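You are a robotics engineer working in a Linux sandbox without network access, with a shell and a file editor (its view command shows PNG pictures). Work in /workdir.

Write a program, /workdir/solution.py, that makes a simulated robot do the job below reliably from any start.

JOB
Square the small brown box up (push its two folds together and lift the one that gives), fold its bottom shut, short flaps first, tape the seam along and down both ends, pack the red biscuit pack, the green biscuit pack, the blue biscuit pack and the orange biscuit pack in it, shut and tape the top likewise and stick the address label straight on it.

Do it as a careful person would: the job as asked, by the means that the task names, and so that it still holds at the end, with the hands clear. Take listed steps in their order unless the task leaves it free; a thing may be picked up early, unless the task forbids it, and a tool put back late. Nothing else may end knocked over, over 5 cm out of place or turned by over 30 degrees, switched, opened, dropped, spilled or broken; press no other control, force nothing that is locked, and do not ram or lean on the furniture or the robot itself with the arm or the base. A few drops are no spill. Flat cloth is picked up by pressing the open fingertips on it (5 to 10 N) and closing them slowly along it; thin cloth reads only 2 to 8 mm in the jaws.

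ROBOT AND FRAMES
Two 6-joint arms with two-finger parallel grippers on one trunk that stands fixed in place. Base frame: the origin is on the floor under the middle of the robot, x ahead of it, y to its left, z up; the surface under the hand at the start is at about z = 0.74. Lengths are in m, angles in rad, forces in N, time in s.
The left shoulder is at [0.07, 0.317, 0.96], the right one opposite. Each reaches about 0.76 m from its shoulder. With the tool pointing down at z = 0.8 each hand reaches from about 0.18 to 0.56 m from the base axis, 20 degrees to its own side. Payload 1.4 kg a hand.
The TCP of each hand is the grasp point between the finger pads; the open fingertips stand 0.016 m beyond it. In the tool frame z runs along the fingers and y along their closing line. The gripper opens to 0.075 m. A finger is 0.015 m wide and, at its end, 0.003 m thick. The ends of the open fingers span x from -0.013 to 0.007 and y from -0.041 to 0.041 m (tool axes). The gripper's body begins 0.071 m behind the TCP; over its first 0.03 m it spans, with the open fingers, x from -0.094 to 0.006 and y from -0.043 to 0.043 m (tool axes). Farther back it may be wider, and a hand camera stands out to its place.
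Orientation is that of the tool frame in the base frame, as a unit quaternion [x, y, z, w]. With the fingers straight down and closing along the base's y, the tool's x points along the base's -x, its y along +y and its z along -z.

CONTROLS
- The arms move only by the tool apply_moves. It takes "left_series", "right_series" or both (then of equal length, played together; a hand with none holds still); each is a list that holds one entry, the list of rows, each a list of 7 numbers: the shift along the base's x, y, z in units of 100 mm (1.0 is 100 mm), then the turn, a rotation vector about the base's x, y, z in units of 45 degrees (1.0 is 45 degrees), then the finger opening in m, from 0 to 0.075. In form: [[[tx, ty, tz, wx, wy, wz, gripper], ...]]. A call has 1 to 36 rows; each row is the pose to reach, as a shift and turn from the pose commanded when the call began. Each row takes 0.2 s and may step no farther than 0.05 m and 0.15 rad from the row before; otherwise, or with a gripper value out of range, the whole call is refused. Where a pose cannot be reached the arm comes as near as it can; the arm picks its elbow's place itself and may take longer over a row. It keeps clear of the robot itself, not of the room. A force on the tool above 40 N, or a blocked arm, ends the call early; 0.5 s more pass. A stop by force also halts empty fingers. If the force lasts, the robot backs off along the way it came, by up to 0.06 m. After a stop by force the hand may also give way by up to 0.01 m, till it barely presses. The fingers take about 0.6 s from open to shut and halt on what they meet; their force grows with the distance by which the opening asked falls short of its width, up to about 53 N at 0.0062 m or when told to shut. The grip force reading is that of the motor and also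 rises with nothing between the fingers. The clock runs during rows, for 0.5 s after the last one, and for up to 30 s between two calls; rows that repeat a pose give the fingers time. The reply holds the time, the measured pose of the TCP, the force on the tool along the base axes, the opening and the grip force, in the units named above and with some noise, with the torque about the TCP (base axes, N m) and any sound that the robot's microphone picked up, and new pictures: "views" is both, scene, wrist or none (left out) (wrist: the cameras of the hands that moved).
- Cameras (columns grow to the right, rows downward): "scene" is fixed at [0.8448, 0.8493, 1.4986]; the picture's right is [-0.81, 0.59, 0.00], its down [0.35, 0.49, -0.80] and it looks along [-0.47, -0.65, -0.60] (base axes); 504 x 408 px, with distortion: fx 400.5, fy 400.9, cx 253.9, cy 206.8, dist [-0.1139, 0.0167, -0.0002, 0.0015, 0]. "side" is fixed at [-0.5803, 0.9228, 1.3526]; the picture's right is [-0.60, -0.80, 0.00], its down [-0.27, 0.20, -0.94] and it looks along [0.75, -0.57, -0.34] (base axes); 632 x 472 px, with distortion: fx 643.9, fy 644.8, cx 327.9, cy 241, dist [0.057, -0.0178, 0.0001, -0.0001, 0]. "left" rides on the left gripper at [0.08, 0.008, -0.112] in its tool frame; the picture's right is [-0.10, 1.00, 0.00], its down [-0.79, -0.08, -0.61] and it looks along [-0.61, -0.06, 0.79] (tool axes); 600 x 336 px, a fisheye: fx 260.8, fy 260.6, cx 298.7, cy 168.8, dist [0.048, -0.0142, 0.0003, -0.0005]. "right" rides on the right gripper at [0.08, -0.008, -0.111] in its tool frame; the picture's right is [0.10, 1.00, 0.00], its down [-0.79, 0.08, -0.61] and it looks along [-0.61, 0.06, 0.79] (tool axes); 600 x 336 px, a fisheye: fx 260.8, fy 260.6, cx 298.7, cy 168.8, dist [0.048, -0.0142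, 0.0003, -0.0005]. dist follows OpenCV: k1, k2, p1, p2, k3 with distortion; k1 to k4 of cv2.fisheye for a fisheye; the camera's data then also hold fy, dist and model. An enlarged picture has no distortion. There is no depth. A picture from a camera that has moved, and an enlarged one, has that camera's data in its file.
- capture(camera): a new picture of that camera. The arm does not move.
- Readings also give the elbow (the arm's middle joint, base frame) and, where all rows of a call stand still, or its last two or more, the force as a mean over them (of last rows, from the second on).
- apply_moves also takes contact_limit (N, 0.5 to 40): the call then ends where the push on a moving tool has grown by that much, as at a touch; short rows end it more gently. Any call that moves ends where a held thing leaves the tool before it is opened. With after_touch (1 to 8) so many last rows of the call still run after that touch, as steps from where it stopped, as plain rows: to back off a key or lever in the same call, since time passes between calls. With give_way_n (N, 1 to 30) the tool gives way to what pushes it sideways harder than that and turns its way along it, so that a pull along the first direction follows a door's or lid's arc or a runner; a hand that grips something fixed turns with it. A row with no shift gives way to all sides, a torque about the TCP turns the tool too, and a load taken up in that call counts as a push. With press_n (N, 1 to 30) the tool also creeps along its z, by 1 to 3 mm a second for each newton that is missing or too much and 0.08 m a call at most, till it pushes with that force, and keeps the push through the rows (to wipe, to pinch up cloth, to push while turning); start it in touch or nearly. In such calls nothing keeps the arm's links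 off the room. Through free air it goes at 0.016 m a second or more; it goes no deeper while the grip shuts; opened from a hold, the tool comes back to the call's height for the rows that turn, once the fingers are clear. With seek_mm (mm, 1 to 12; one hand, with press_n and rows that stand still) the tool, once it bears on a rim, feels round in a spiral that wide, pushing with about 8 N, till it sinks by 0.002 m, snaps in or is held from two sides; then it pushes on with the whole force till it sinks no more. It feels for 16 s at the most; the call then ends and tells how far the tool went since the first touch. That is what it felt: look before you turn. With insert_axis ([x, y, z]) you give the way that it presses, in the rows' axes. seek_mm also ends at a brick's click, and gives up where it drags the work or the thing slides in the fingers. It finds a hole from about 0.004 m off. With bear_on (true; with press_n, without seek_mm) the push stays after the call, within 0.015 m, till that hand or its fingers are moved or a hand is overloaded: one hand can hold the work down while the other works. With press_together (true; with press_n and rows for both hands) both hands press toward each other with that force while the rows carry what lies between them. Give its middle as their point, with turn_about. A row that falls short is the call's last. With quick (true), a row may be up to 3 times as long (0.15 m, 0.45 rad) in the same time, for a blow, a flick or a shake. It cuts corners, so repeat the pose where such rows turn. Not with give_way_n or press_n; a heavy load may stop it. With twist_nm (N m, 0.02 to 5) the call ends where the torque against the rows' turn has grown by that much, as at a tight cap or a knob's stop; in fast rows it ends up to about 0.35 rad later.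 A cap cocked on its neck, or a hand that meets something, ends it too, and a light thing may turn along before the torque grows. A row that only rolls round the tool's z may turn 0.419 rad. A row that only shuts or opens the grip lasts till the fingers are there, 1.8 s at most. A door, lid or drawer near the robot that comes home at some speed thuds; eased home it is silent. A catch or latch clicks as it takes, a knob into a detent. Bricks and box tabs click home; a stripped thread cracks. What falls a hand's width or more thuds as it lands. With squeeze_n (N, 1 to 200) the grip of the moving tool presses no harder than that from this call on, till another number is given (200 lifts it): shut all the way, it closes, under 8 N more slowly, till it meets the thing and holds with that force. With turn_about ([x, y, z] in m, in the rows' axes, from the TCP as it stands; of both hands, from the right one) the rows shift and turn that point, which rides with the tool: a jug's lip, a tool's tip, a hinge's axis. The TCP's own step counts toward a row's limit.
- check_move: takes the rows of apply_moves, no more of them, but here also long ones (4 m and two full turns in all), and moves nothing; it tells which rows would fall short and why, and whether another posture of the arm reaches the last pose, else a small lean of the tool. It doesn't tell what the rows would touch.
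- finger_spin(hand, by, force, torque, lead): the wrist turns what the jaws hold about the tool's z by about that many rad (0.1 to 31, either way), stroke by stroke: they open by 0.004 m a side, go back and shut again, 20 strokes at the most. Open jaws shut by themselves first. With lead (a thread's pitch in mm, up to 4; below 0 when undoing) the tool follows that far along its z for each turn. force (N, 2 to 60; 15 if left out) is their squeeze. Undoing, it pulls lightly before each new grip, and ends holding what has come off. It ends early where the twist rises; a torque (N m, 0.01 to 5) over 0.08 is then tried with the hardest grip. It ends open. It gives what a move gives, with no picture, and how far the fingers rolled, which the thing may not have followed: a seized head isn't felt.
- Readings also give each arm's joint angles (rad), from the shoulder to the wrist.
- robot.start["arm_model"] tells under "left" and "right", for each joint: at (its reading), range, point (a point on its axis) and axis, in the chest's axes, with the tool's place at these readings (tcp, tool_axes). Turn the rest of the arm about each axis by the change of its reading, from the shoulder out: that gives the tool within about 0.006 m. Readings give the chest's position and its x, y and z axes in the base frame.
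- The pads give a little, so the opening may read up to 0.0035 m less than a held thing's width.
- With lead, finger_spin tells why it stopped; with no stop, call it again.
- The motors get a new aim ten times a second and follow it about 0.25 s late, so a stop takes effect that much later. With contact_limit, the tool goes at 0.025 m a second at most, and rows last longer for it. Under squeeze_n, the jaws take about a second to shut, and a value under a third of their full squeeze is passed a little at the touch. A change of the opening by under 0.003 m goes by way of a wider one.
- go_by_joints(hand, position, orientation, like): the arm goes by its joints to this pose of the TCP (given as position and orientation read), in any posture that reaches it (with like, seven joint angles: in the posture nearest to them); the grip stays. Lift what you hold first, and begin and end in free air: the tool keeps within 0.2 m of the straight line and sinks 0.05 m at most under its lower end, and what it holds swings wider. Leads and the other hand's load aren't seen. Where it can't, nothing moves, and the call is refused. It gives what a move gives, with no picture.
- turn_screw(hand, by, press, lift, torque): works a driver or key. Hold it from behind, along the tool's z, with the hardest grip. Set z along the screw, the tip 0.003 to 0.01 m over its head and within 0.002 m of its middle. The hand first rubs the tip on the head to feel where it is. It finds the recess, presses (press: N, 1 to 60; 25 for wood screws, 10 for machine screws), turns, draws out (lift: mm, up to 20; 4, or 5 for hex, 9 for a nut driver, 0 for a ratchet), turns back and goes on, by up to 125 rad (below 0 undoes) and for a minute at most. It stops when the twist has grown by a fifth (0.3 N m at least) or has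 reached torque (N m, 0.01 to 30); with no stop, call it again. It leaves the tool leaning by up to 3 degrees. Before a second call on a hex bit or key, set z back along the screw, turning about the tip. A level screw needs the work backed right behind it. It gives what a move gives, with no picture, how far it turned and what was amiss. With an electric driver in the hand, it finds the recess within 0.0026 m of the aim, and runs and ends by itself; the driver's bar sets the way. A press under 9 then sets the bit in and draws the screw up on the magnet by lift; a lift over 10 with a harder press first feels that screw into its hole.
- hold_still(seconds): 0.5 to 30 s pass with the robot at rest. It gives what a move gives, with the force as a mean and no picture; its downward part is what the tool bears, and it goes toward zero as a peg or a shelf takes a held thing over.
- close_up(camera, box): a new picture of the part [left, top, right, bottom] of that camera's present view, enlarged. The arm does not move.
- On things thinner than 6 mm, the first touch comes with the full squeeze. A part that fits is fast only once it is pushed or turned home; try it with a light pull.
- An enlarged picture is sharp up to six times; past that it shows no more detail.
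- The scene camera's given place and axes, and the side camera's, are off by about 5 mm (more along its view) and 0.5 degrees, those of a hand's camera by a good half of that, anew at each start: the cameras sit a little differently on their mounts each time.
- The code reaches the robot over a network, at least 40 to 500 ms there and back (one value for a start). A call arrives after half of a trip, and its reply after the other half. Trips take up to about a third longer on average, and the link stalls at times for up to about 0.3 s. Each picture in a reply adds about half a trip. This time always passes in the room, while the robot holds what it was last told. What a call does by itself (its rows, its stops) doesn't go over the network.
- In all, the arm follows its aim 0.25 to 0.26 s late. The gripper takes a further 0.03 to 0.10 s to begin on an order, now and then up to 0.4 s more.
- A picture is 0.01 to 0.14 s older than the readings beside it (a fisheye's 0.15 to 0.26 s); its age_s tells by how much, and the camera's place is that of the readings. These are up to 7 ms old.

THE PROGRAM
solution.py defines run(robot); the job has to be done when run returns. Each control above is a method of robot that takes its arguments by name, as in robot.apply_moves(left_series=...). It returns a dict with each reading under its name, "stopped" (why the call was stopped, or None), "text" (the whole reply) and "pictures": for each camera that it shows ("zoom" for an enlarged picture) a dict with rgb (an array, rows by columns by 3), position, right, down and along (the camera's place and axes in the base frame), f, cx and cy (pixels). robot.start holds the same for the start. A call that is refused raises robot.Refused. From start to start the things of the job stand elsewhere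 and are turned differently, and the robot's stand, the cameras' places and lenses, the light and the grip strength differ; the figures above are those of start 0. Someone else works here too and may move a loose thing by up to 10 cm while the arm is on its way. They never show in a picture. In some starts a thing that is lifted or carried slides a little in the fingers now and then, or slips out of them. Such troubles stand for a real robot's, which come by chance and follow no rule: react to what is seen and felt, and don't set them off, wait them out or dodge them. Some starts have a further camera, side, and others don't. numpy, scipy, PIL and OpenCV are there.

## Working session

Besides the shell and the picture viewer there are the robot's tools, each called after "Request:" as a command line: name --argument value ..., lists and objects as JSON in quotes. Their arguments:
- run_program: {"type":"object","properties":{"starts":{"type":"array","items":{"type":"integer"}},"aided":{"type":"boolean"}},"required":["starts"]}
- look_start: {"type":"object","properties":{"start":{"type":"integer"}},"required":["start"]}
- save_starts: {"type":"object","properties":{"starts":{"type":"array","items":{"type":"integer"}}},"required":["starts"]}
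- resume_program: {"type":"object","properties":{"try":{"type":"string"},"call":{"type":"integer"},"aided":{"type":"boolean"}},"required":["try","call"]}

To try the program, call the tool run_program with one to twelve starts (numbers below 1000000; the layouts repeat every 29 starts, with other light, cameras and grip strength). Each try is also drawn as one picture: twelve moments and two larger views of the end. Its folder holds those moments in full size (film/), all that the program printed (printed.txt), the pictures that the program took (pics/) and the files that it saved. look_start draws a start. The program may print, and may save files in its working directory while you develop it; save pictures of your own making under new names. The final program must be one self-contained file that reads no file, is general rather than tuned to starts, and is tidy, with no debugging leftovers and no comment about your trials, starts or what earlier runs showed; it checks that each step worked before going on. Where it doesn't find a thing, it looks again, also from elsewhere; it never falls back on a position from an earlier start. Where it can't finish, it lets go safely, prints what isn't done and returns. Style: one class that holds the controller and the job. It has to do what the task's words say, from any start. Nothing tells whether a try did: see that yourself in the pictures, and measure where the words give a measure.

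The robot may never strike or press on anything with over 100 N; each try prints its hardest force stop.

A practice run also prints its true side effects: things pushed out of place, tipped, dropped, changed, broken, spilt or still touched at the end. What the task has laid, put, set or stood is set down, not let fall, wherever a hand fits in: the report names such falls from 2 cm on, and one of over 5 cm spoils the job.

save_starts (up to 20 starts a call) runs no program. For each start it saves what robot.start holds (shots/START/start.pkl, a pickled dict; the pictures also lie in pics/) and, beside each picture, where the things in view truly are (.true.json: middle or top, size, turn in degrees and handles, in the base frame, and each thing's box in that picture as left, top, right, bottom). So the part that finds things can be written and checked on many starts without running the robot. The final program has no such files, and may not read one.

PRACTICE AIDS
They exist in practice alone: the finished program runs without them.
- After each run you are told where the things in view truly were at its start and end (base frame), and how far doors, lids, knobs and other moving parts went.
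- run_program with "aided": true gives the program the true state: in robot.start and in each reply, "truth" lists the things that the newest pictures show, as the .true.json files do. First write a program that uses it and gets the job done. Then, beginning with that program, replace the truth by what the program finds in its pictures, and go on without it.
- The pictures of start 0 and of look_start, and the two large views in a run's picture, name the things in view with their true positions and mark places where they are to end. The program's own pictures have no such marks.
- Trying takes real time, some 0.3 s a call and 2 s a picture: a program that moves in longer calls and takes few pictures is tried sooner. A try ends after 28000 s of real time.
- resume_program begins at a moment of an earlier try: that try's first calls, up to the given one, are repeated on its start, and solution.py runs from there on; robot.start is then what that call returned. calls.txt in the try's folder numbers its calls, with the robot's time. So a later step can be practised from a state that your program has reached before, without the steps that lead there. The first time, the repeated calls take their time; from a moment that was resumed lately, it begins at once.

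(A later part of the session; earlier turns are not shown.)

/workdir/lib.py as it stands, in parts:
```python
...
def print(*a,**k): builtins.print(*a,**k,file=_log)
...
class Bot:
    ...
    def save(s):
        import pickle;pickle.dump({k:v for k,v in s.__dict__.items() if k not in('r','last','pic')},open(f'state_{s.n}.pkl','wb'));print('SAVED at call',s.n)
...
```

```bash
cd /workdir; cat src/40_start.py; sed -n '1,/def tip/p' src/50_box.py; cat src/35_find.py
```

```text
    # ------------------------------------------------------------------ getting ready

    @staticmethod
    def aside(arm):
        """The pose in which a hand hides the least from the fixed cameras."""
        return ((np.array([0.09, 0.58, 0.99]), aim(86, 12)) if arm.side > 0 else
                (np.array([0.25, -0.33, 1.02]), aim(-8, 15)))

    def park(self):
        for arm in self.arms:
            self.sync(arm, *self.aside(arm))

    def watch(self, arm):
        """The pose from which a hand's camera overlooks the middle of the table."""
        return np.array([0.28, 0.26 * arm.side, 1.0]), aim(-35 * arm.side, 25)

    def stand_back(self, arms=None):
        """Lift the hands clear and take them to their watching poses."""
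        for arm in arms or self.arms:
            p, axes = arm.aim[:2]
            back = p - 0.03 * axes[:, 2]
            high = back * FLAT + max(back[2], 0.96, self.known.get("box", ZERO)[2] + 0.165) * UP
            self.go(arm, (back, None, None, ZERO), self.easy(arm, high, axes))
        for arm in arms or self.arms:
            self.swing(arm, *self.watch(arm))
            with suppress(self.robot.Refused):
                self.sync(arm, *self.watch(arm))

    def expect_box(self, at, yaw, lying=0, rack=0.0, upper=(0, 0, 0, 0), lower=0, loose=(3, 3, 3, 3), doubt=1.0,
                   turn=0):
        """The box stands on its lower flaps, or lies with its upper end towards (-1) or away from (1) the robot."""
        height = self.CARD + 0.075 * cos(rack) if lying else 0.05 if lower else 0.048 + self.FLAP
        flat = abs(rack) > 80
        spread = np.array([0.008, 0.008, 0.001, 3, 0.4, 0.4]) * [doubt, doubt, 1, doubt, 1, 1]
        self.expect("box", [*at[:2], self.TABLE + height], wrap(yaw + turn), ry(90 * lying), spread,
                    [rack, *upper] + [lower] * 4,
                    [0.5] * 9 if flat else [1.5 if lower or min(upper) > 80 else 7, *loose] + [1.5] * 4)

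    def review(self, *states):
        """Look for the box anew, in any of these states. Gives the number of the one that it is in."""
        at, yaw = self.known["box"][:3], self.known["box"][3]
        guesses = [partial(self.expect_box, at, yaw, **state) for state in states]
        for radius, turn in ((0.14, 40), (0.24, 90)):
            best = self.choose(self.shots((*self.fixed, "left", "right"), at, radius + 0.14), "box", guesses, radius, turn)
            if best is not None:
                self.take_frame()
                return best
        raise RuntimeError("cannot find the box")

    def has_become(self, before, after):
        return self.review(self.STATES[before], self.STATES[after]) == 1

    def search_table(self, name, area, radius, turn, least=0.0):
        """Find a thing for the first time, in the pictures of that area or else with all cameras."""
        before = self.known, self.doubt
        if self.find(area, name, radius, turn) > least:
            return
        self.known, self.doubt = before
        for arm in self.arms:
            self.sync(arm, *self.watch(arm))
        found = self.find(self.shots((*self.fixed, "left", "right"), self.known[name][:3], 0.35), name, 1.5 * radius, turn)
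        self.park()
        if not found:
            raise RuntimeError(f"cannot find the {name}")

    def survey(self):
        """Find everything on the table."""
        self.park()
        area = self.shots(["scene"], np.array([0.48, -0.35, 0.78]), 0.26)
        self.expect("gun", (0.39, -0.3, 0.777), 5)
        self.search_table("gun", area, 0.16, 46)
        x, y = self.known["gun"][:2]
        self.expect("feeder", (x + 0.14, y - 0.135, 0.823))
        self.search_table("feeder", area, 0.12, 46)
        middle, frame = self.placed("feeder")
        self.expect("tape board", (middle + frame @ [-0.045, 0.08, 0]) * FLAT + 0.744 * UP, heading(frame[:, 0]))
        self.search_table("tape board", area, 0.03, 8)
        area = self.shots(["scene"], np.array([0.47, 0.1, 0.75]), 0.31)
        self.expect_box((0.47, 0.1), 0, -1, -88)
        self.search_table("box", area, 0.18, 180, 0.74)
        area = self.shots(["scene"], np.array([0.47, 0.46, 0.77]), 0.24)
        for name in self.PACKS:
            self.expect(name, (0.47, 0.46, 0.767))
            self.search_table(name, area, 0.2, 90)
        self.expect("pack board", [*np.mean([self.known[name][:2] for name in self.PACKS], 0), 0.744])
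        self.search_table("pack board", area, 0.05, 90)

    def calibrate(self):
        """Look at the things from several postures, which tells the errors of arms and cameras."""
        self.survey()
        for arm in self.arms:
            good = 0
            for q in self.CALIBRATION:
                self.swing(arm, *self.forward(arm, np.array(q) * DEG, self.known)[:2])
                good += self.fit(self.shots([arm.name]), list(self.things), self.SURE) > self.SURE
            self.swing(arm, *self.watch(arm))
            if good < 3:
                raise RuntimeError(f"cannot calibrate the {arm.name} arm")
        right = self.outline(self.solids("tape board", self.known))[0][:, 1].max()
        left = self.outline(self.solids("pack board", self.known))[0][:, 1].min()
        self.corridor = right, left
        self.spot = np.array([0.43, max(min(0.03, left - 0.2), right + 0.16), 0])
        self.taping_yaw = max(62, 57 + 100 * self.spot[1])
        self.review(self.STATES["flat"], self.STATES["flat, turned"])

    # ------------------------------------------------------------------ squaring and turning the box

    def drag(self, top, shifts, turn, tilt, forward, depth, push, skew=0.0, alone=False):
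        """Move the box through these shifts with a fingertip of each hand on its top, or with the left one alone."""
        def way(arm, share, height, force=0):
            spoke = rz(skew + turn * (share - 0.5)) @ EY * 0.088 * arm.side * (not alone)
            axes = rz(turn * (share - 0.5) * (0.5 if forward else 1)) @ inward(arm, tilt, forward)
            along = unit(shifts[-1] + np.cross(turn * DEG * UP, spoke))
            tip = top + shifts[round(share * (len(shifts) - 1))] + spoke + height * UP
            return *by_tip(axes, tip), 0, force * (push[0] * along - push[1] * UP)

        move = partial(self.both, arms=[self.left] * alone)
        move(lambda arm: way(arm, 0, 0.04))
        move(lambda arm: way(arm, 0, -depth), step=0.012)
        move(lambda arm: [way(arm, share, -depth, 1) for share in SHARES], step=0.012, turn=2.9)
        move(lambda arm: way(arm, 1, 0.05))

    def free_place(self, middle, yaw):
        """The place beside middle at which the blank, so turned, keeps clear of the boards."""
        rim = self.prism((0.246, 0.372, 0.0))[0][0] @ rz(yaw).T + 0.744 * UP
        return max((middle + shift * EY for shift in np.arange(-0.06, 0.061, 0.003)), key=lambda place: min(
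            self.room(np.pad(rim + place, ((0, 0), (0, 1))), "box"), 0.012) - 0.1 * norm(place - middle))

    def slide(self):
        """Bring the flat blank between the boards, with the fold that gives to the right."""
        right, left = self.corridor
        goal = self.free_place(np.array([max(self.known["tape board"][0] - 0.1, 0.355),
                                         right + 0.186 + np.clip((left - right - 0.372) / 2 + 0.005, 0.04, 0.055), 0]), 0)
        for _ in range(10):
            self.come_to("box", ("scene", "left", "right"), lambda: self.both(lambda arm: (
                *by_tip(inward(arm, 15), self.known["box"][:3] + [-0.03, 0.11 * arm.side, 0.09]), 0)))
            middle, yaw = self.known["box"][:3] * FLAT, wrap(self.known["box"][3])
            if abs(yaw) < 4 and norm(goal - middle) < 0.012:
                return
            alone = bool(norm(middle - [0.06, -0.3, 0]) > 0.63)  # beyond the right hand's reach
            if alone:
                self.swing(self.right, *self.watch(self.right))
            turn = 0 if alone else -np.clip(yaw, -50, 50)
            shifts = [ZERO] + [self.free_place(middle + share * (goal - middle), yaw + share * turn) - middle
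                               for share in SHARES[1:]]
            self.drag(middle + 0.752 * UP, shifts, turn, 15, 0, 0.008, (3, 1 + 2 * alone), alone=alone)
            self.expect_box(middle + shifts[-1], yaw + turn, -1, -88)
        raise RuntimeError("the blank does not slide into place")

    def clamp_folds(self, frame, middle):
        """Push the blank's folds together, with the right one between the slightly open fingers."""
        left, right, out = self.left, self.right, -frame[:, 1]
        stop, stop_axes = by_tip(frame @ inward(left, 25), middle - 0.199 * out)
        cradle, axes = by_tip(frame @ inward(right, 15), middle + 0.194 * out + 0.011 * UP, -0.0075)
        self.move((stop + 0.05 * UP, stop_axes, 0), (cradle + 0.05 * UP, axes, 0.015))
        self.go(left, (stop + 0.015 * UP,), (stop - 0.008 * UP,), step=0.008)
        for push in (0.03, 0.012, 0.012):
            self.go(right, (cradle + 0.015 * UP,), (cradle - 0.016 * UP,), step=0.008)
            self.go(right, (right.aim[0] - push * out,), step=0.008)
            for arm, force in ((left, 3 * out - 5 * UP), (right, -5 * out - 3 * UP)):
                arm.aim = (self.pose(arm)[0], *arm.aim[1:3], force)
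                arm.course = self.inverse(arm, *arm.aim[:2])[0]
            self.move((None, None, None, 10 * out - 6 * UP), (None, None, None, -10 * out - 3 * UP), hold=1)
            spare = (self.pose(right)[0] - self.pose(left)[0]) @ out - 0.371
            if spare < 0.004:
                return
            cradle += ((self.pose(right)[0] - cradle) @ out - min(spare, 0.013)) * out
            self.move((None, None, None, -5 * UP), [(None, None, None, ZERO), (right.aim[0] + 0.025 * UP,)], step=0.012)
        raise RuntimeError("the fold does not get between the fingers")

    def square(self):
        """Push the folds together, lift the one that gives, and fold it past square so that it stays there."""
        self.slide()
        left, right, yaw = self.left, self.right, self.known["box"][3]
        frame = rz(yaw)
        out, middle = -frame[:, 1], self.known["box"][:3] * FLAT + self.TABLE * UP
        self.clamp_folds(frame, middle)
        stop, pivot = self.pose(left)[0], self.pose(right)[0] - 0.15 * out - 0.005 * UP
        self.go(right, (right.aim[0] + 0.025 * UP, frame @ inward(right, 28), None, -10 * out), step=0.006)
        for force in (15, 19, 22, 25, 28):
            self.move((None, None, None, force * out - 6 * UP), (None, None, None, -force * out), hold=1)
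            if self.opened((stop + pivot + 0.15 * out) / 2, yaw):
                break
        else:
            self.move((None, None, None, 8 * out - 6 * UP), (pivot + 0.15 * out, None, None, -8 * out), step=0.006)
            raise RuntimeError("the fold does not give")

        def fold(angle, force):
            tilt = np.interp(angle, [20, 45, 88, 150], [24, 25, 40, 50])
            return pivot + 0.15 * (cos(angle) * out + sin(angle) * UP), frame @ inward(right, tilt), None, force

        steps = [(20, 10, 0), (30, 6, 0), (45, 3.5, 0.5), (60, 2.5, 1.5), (75, 2, 3), (88, 2, 4)]
        self.move([(None, None, None, min(push, 4) * out - 4 * UP) for _, push, _ in steps],
                  [fold(angle, -push * out - down * UP) for angle, push, down in steps], step=0.01)
        # The wall leans far out in the next fold, so the tube is first pushed away from the packs.
        shift = 0.06 * out
        self.go(left, (stop + 0.008 * UP, None, None, 3 * out), step=0.004)
        self.move((stop + 0.008 * UP + shift,), (right.aim[0] + shift, None, None, -2 * out - 3 * UP), step=0.008)
        stop, pivot = stop + shift, pivot + shift
        self.go(left, (stop + 0.03 * UP - 0.008 * out, None, None, ZERO), (stop - 0.03 * out + 0.1 * UP,),
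                (stop - 0.17 * out + 0.17 * UP,), step=0.015)
        over = 148
        self.go(right, *[fold(angle, -(over - angle) / 30 * (out + UP) - 2.5 * UP) for angle in np.linspace(88, over, 8)],
                step=0.012, hold=2)
        self.go(right, *[fold(angle, -2 * UP) for angle in np.linspace(over, 88, 8)], step=0.012)
        top = right.aim[0]
        self.go(right, (top + 0.02 * UP + 0.01 * out, None, None, ZERO), (top + 0.04 * UP + 0.08 * out,), step=0.012)
        self.expect_box(pivot - 0.11 * out, yaw, -1, -6)
        self.see("box")
        if abs(self.known["box"][6]) > 26:
            raise RuntimeError("the box does not stay square")

    def opened(self, middle, yaw):
        """Whether the pushed blank's layers have parted."""
        self.expect("box", [*middle[:2], 0.758], yaw, ry(-90), (0.004, 0.004, 0.004, 1, 1, 2),
                    [-84] + [0] * 8, [4] + [0.5] * 8)
        return self.glance("box") and self.known["box"][6] > -83

    @staticmethod
    def at_end(arm, point, yaw, forward, gap, force=0.0, lift=0.0):
        """A fingertip at the end wall on its side, in line with that point inside the box."""
        axes = rz(arm.side * max(arm.side * yaw, -3)) @ inward(arm, 55, forward)
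        out = arm.side * rz(yaw)[:, 1]
        return *by_tip(axes, point + (0.1135 + gap) * out, -0.003 * arm.side), 0, lift * UP - force * out

    def tip(self, lying, x, ahead, low=0.0, skew=0.0, **state):
    # ------------------------------------------------------------------ finding things

    def tint(self, shot, name):
        """How strongly each pixel has the colour of that pack."""
        hue, leeway = self.PACKS[name]
        hsv = cv2.cvtColor(shot["rgb"].astype(np.float32), cv2.COLOR_RGB2HSV)
        tint = cv2.blur(hsv[..., 1] * hsv[..., 2] * np.exp(-(wrap(hsv[..., 0] - hue) / leeway) ** 2), (9, 9))
        return tint / max(np.percentile(tint, 99.7), 20)

    def scan(self, shots, name, radius, turn):
        """The best few places and yaws for a thing within radius and turn of where it is expected."""
        start, found = self.known[name], []
        steps = np.arange(-radius, radius + 1e-6, 0.005)
        shifts = np.stack(np.meshgrid(steps, steps, [0]), -1).reshape(-1, 1, 3)
        tints = [self.tint(shot, name) if name in self.PACKS else None for shot in shots]
        reach = norm(self.outline(self.solids(name, self.known))[0] - start[:3]).max()
        for yaw in start[3] + np.linspace(-turn, turn, 1 + 2 * int(turn * DEG * reach / 0.008)):
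            self.known[name] = np.r_[start[:3], yaw, start[4:]]
            scores = 0
            for shot, tint in zip(shots, tints):
                camera = self.camera(shot)
                points = self.outline(self.solids(name, self.known))[:, self.in_sight(name, camera[0], alone=True)]
                points = points[:, self.random.permutation(points.shape[1])[:140]]
                here, ahead = self.project(shot, camera, points)
                direction = np.round(heading((ahead - here).T) / 22.5 + 4).astype(int) % 8
                blur = max(1.5, round(0.0025 * shot["f"] / norm(start[:3] - camera[0])))
                pixel = self.project(shot, camera, points[0] + shifts)
                scores = scores + self.score(shot, blur, direction, pixel) / len(here)
                if tint is not None:
                    inside = (pixel + pixel.mean(1, keepdims=True)) / 2
                    scores += 0.3 * map_coordinates(tint, inside[:, :20].T[::-1], order=0).mean(0)
            found += [(scores[i], np.r_[start[:3] + shifts[i, 0], yaw, start[4:]]) for i in np.argsort(-scores)[:6]]
        self.known[name], best = start, []
        found.sort(key=lambda item: -item[0])
        twins = [self.known[other] for other in self.things if other != name and {name, other} <= set(self.PACKS)]
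        found = [item for item in found if all(norm(item[1][:3] - twin[:3]) > 0.03 for twin in twins)]
        for score, values in found:
            if score >= 0.75 * found[0][0] and all(
                    norm(values[:2] - other[:2]) > 0.012 or abs(wrap(values[3] - other[3])) > 10 for other in best):
                best.append(values)
        return best[:4]

    def find(self, shots, name, radius=0.0, turn=0.0):
        """Fit a thing where it is expected and, if that is poor, search round about. Gives the share of edges found."""
        known, doubt = self.known, self.doubt
        results = [] if turn > 45 else [(self.fit(shots, [name]), self.known, self.doubt)]
        if radius and not (results and results[0][0] > 0.78):
            spread = np.sqrt(np.diag(doubt))[self.slots[name]]
            spread[[0, 1, 3]] = 0.004, 0.004, 2
            self.known = dict(known)
            for values in self.scan(shots, name, radius, turn):
                self.known, self.doubt = dict(known), doubt.copy()
                self.assume(name, values, spread)
                results.append((self.fit(shots, [name]) - 0.02 * len(results), self.known, self.doubt))
        share, self.known, self.doubt = max(results + [(self.SURE, known, doubt)], key=lambda result: result[0])
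        return share if share > self.SURE else 0.0

    def choose(self, shots, name, guesses, radius, turn, oddness=lambda: 0):
        """Find a thing that may be in several states; each guess sets one up. Gives the one that fits best, or None."""
        known, doubt = self.known, self.doubt
        results = [(0.01, None, known, doubt, dict(self.things), dict(self.shapes))]
        for i, guess in enumerate(guesses):
            self.known, self.doubt = dict(known), doubt.copy()
            guess()
            share = self.find(shots, name, radius, turn) - oddness()
            results.append((share, i, self.known, self.doubt, dict(self.things), dict(self.shapes)))
        _, best, self.known, self.doubt, self.things, self.shapes = max(results, key=lambda result: result[0])
        return best

    def settle(self):
        """Wait till both hands are at rest."""
        for _ in range(4):
            before = [self.pose(arm)[0] for arm in self.arms]
            self.call("hold_still", seconds=0.5)
            if all(norm(self.pose(arm)[0] - p) < 0.004 for arm, p in zip(self.arms, before)):
                return

    def shots(self, cameras, point=None, radius=0.2):
        """Pictures of the resting robot's cameras, those of the fixed ones enlarged round point."""
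        self.settle()
        for arm in self.arms:
            self.assume(arm.name + " play", np.zeros(6), self.PLAY)
        return [self.picture(name, point if name in self.fixed else None, radius) for name in cameras]

    def glance(self, name, cameras=("scene", "left", "right"), radius=0.0, turn=30):
        """Look for a thing from where the hands are."""
        points = self.outline(self.solids(name, self.known))[0]
        middle = (points.min(0) + points.max(0)) / 2
        shots = self.shots(cameras, middle, norm(points - middle).max() + 0.03 + radius / 2)
        return self.find(shots, name, radius, turn)

    def see(self, name, cameras=("scene", "left", "right")):
        """Look for a thing that may have been moved, if need be with the hands out of the way."""
        if not (self.glance(name, cameras, 0.12) or self.glance(name, sorted({*self.fixed, *cameras}), 0.12)):
            self.stand_back()
            if not self.glance(name, (*self.fixed, "left", "right"), 0.22, 90):
                raise RuntimeError(f"cannot find the {name}")

    def come_to(self, name, cameras, move):
        """Move up to a thing and look at it again, until it is where it was thought to be."""
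        for _ in range(4):
            values = self.known[name]
            self.assume(name, values, self.LOOSE if name in self.PACKS else self.ON_TABLE + (1,) * (len(values) - 6))
            move()
            aims = [arm.aim for arm in self.arms]
            self.see(name, cameras)
            change = self.known[name] - values
            if norm(change[:2]) < 0.015 and abs(change[3]) < 8 and all(
                    arm.aim is aimed for arm, aimed in zip(self.arms, aims)):
                return
        raise RuntimeError(f"the {name} does not stay in its place")

    # ------------------------------------------------------------------ holding things

    def grasped(self, arm, name, weight, centre=ZERO):
        """Note the tool's pose in the frame of the thing that it holds."""
        (p, axes), (middle, frame) = self.pose(arm), self.placed(name)
        arm.holds, arm.grasp = name, (frame.T @ (p - middle), frame.T @ axes)
        arm.load = weight, arm.grasp[1].T @ (centre - arm.grasp[0])

    @staticmethod
    def carrying(arm, place, frame, point=ZERO):
        """The tool pose that puts that point of the held thing at place."""
        return place + frame @ (arm.grasp[0] - point), frame @ arm.grasp[1]

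    def carried(self, arm, point=ZERO):
        """Where that point of the held thing is, and the thing's axes."""
        p, axes = self.pose(arm)
        frame = axes @ arm.grasp[1].T
        return p + frame @ (point - arm.grasp[0]), frame

    def check_grasp(self, arm, name, cameras):
        """See how the thing sits in the fingers now. Gives whether it was seen."""
        weight, centre = arm.load[0], arm.grasp[0] + arm.grasp[1] @ arm.load[1]
        self.settle()
        if self.width(arm) < 0.01:
            raise RuntimeError(f"the {name} is not in the hand")
        for scale, more in ((1, ()), (3, self.fixed)):
            middle, frame = self.carried(arm)
            self.expect(name, middle, 0, frame, scale * np.array(self.IN_HAND))
            if self.glance(name, sorted({*cameras, *more})):
                self.grasped(arm, name, weight, centre)
                return True
        return False

    def close_on(self, arm, name, low, high, squeeze):
        """Lower the open hand round a thing and shut it, unless a finger lands on it."""
        p, axes = self.carrying(arm, *self.placed(name))
        opening = arm.aim[2]
        self.go(arm, (p + 0.03 * UP, axes), (p,), step=0.012, hold=1)
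        if self.pose(arm)[0][2] < p[2] + 0.008:
            self.go(arm, (None, None, 0), hold=5, squeeze_n=squeeze)
            if low < self.width(arm) < high:
                return
            self.go(arm, (None, None, opening), hold=2)
        self.go(arm, self.easy(arm, p + 0.07 * UP, axes))
        raise RuntimeError(f"missed the {name}")

    def let_go(self, arm, opening):
        middle, frame = self.carried(arm)
        self.expect(arm.holds, middle, 0, frame, self.LOOSE)
        arm.load, arm.lever = None, ZERO
        self.go(arm, (), hold=1)
        self.go(arm, (None, None, opening), hold=2)
```

```bash
cd /workdir; sed -n '/def pinch_far/,$p' src/60_flaps.py; ls runs/078_start127/pics | sed -n '60,130p' | grep png | tr '\n' ' '; echo; ls runs/078_start110/pics | grep png | tail -n 22 | tr '\n' ' '; echo; grep -n -i "stop" runs/078_start134/calls.txt runs/078_start121/calls.txt | head -3; sed -n '70,135p' runs/078_start127/calls.txt | awk '{printf "%s:%s:%s ",$1,$2,substr($4,1,3)}'; ls runs/078_start127/film
python3 - <<E
from PIL import Image;import glob
R='runs/078_start'
def pics(n):return sorted(glob.glob(R+n+'/pics/*.png'),key=lambda f:int(f.split('/')[-1].split('_')[0]))
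p=pics('110');r=[f for f in p if 'right' in f][-6:];z=[f for f in p if 'zoom' in f][-1:]
f=sorted(glob.glob(R+'127/film/*'))
q=[f for f in pics('114') if 'right' in f][-4:-2]
L=r+z+q
W=Image.new('RGB',(1500,280*3+400))
for i,x in enumerate(L):W.paste(Image.open(x).convert('RGB').resize((500,280)),(i%3*500,i//3*280))
for i,x in enumerate(f[6:9]):W.paste(Image.open(x).convert('RGB').resize((500,400)),(i*500,840))
W.save('pics/a.png');print(L,f[6:9])
E
```

```text
    def pinch_far(self, angle):
        left = self.left
        self.move([self.at_far(max(angle, 15), 0.045, radius=0.09, y=0.155), self.at_far(angle, 0.045, radius=0.07, y=0.145)],
                  (self.rim + [-0.06, -0.2, 0.12], aim(10, 30)))
        self.go(left, self.at_far(angle, 0.045), step=0.01)
        self.go(left, self.at_far(angle), hold=4, squeeze_n=30)
        if not 0.001 < self.width(left) < 0.008:
            raise RuntimeError("missed the far flap")

    def fold_far(self):
        """Fold the pinched far flap halfway, while the right hand keeps both short flaps down."""
        left, right = self.arms
        self.tow(0.41, 28, (0, 67, 0, 67), (3, 8, 3, 8))
        p, axes = by_tip(self.frame @ aim(-85, -33.5), self.rim + self.frame @ [-0.025, 0.055, 0])
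        above = [(p + 0.06 * UP, rot(-6 * self.frame[:, 1]) @ axes, 0, ZERO),
                 (p + 0.11 * UP - 0.01 * self.frame[:, 0], rot(-18 * self.frame[:, 1]) @ axes, 0)]
        self.go(right, *above[::-1])
        self.go(right, (p - 0.006 * UP, axes, 0, -2 * UP), step=0.01)
        self.go(left, *[self.at_far(angle, 0, -3 * UP) for angle in (0, 15, 30, 43)], step=0.008, turn=3.4)
        self.go(right, *above, (self.rim + [-0.02, -0.17, 0.13], aim(60, 50)), step=0.015)

    def fold_near(self, begun):
        """Push the near flap flat from the angle begun, against the pinched far flap, and let that go."""
        left, right = self.arms
        self.go(left, *[self.at_far(angle, 0, -3 * UP) for angle in (50, 55)], step=0.008, turn=3.4)
        self.tow(0.44, self.taping_yaw, (55, 87, begun, 87), (6, 4, 3, 4))
        away, angles = self.frame[:, 0], [angle for angle in (0, 10, 20, 30, 45, 60, 75, 90) if angle > begun - 10]
        self.go(right, self.at_near(begun - 25, up=0.04), self.at_near(begun - 20), step=0.015)
        self.move([self.at_far(np.interp(angle, [35, 60], [55, 50]), 0, -3 * UP - 5 * cos(angle) * (angle > 0) * away)
                   for angle in angles],
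                  [self.at_near(angle, 6 * (angle > 0)) for angle in angles], step=0.008)
        self.go(right, (None, None, None, -9 * UP))
        self.go(left, self.at_far(50), self.at_far(40), *[self.at_far(38, 0.03)] * 3,
                self.at_far(38, 0.03, radius=0.08, y=0.14), step=0.01)

    def flatten_far(self, begun, press):
        """Push the far flap flat from the angle begun, and take the near one over from the right hand."""
        left, right = self.arms
        self.go(left, self.astride(begun - 7, up=0.05, y=0.1), step=0.012)
        self.see_flaps((begun, 90, 88, 90), (8, 2, 4, 2))
        if self.known["box"][9] < 78:
            raise RuntimeError("the near flap is not down")
        self.go(left, self.astride(begun - 7, up=0.04), self.astride(begun - 7), step=0.012)
        steps = (36, 1), (48, 2), (60, 3.5), (75, 5), (90, 6), (90, press)
        self.go(left, *[self.astride(*step) for step in steps if step[0] > begun], step=0.008)
        self.go(right, (right.aim[0] + 0.04 * UP - 0.03 * self.frame[:, 0], None, None, ZERO),
                (self.rim + [-0.02, -0.22, 0.08], aim(60, 45)))

    def fold_longs(self):
        """Fold the long flaps over the short ones, and end with the left hand holding both down."""
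        far, _, near, _ = self.known["box"][7:11]
        if near > 40:
            self.turn_box(self.taping_yaw + 3)
            self.swing(self.right, *self.watch(self.right))
        if min(far, near) > 75:
            self.swing(self.left, *self.astride(90, up=0.05, tilt=28)[:3])
        elif near > 40:
            self.go(self.right, (self.rim + [-0.02, -0.17, 0.13], aim(60, 50), 0), self.at_near(near - 20, up=0.04))
            self.go(self.right, self.at_near(near - 15), *[self.at_near(angle, angle / 15) for angle in (60, 75, 90)],
                    self.at_near(90, 9), step=0.008)
            self.flatten_far(far, 8.5)
        else:
            self.pinch_far(far)
            if near < 15:
                self.fold_far()
            self.fold_near(0 if near < 15 else near)
            self.flatten_far(32, 10.5)
        self.go(self.left, self.astride(90, 11, tilt=28), self.astride(90, 20, tilt=28))
        if not self.see_flaps([88] * 4, (4, 2, 4, 2)) or min(self.known["box"][[7, 9]]) < 80:
            raise RuntimeError("the long flaps are not flat")

094_right.png 099_zoom.png 100_left.png 101_right.png 109_zoom.png 110_left.png 111_right.png 119_zoom.png 120_left.png 121_right.png 129_zoom.png 130_left.png 131_right.png 142_zoom.png 143_left.png 144_right.png 147_zoom.png 148_left.png 149_right.png 160_zoom.png 161_left.png 162_right.png 165_left.png 166_right.png 167_zoom.png 168_zoom.png 177_zoom.png 178_zoom.png 179_left.png 180_right.png 190_zoom.png 191_zoom.png 192_left.png 193_right.png 196_zoom.png 197_zoom.png 
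854_right.png 855_zoom.png 862_zoom.png 863_right.png 870_zoom.png 871_left.png 872_right.png 877_right.png 886_zoom.png 887_left.png 893_zoom.png 894_left.png 895_right.png 905_zoom.png 906_left.png 907_right.png 912_right.png 921_zoom.png 922_left.png 928_zoom.png 929_left.png 930_right.png 
70:140.6:app 71:141.8:app 72:143.1:app 73:144.2:hol 74:145.4:hol 75:145.6:clo 76:145.8:cap 77:146.0:cap 78:148.3:app 79:149.4:hol 80:150.6:hol 81:150.7:clo 82:151.0:cap 83:151.2:cap 84:153.9:app 85:155.4:app 86:157.9:app 87:159.2:app 88:160.6:app 89:161.8:hol 90:161.9:clo 91:162.2:cap 92:162.5:cap 93:165.3:app 94:166.7:app 95:169.2:app 96:170.6:app 97:171.8:app 98:173.0:hol 99:173.2:clo 100:173.4:cap 101:173.6:cap 102:176.6:app 103:178.2:app 104:180.5:app 105:181.8:app 106:183.1:app 107:184.2:hol 108:184.4:clo 109:184.6:cap 110:184.9:cap 111:188.1:app 112:190.3:app 113:192.8:app 114:194.5:app 115:196.0:app 116:197.6:app 117:198.9:app 118:200.0:hol 119:200.2:clo 120:200.5:cap 121:200.7:cap 122:203.5:app 123:204.6:hol 124:204.8:clo 125:205.1:cap 126:205.3:cap 127:212.8:app 128:214.1:app 129:216.5:app 130:220.8:app 131:224.9:app 132:228.5:app 133:231.0:app 134:232.2:hol 135:232.3:clo 00_0s.png
01_28s.png
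02_57s.png
03_80s.png
04_101s.png
05_141s.png
06_167s.png
07_213s.png
08_253s.png
09_344s.png
10_462s.png
11_536s.png
['runs/078_start110/pics/872_right.png', 'runs/078_start110/pics/877_right.png', 'runs/078_start110/pics/895_right.png', 'runs/078_start110/pics/907_right.png', 'runs/078_start110/pics/912_right.png', 'runs/078_start110/pics/930_right.png', 'runs/078_start110/pics/928_zoom.png', 'runs/078_start114/pics/637_right.png', 'runs/078_start114/pics/646_right.png'] ['runs/078_start127/film/06_167s.png', 'runs/078_start127/film/07_213s.png', 'runs/078_start127/film/08_253s.png']
```

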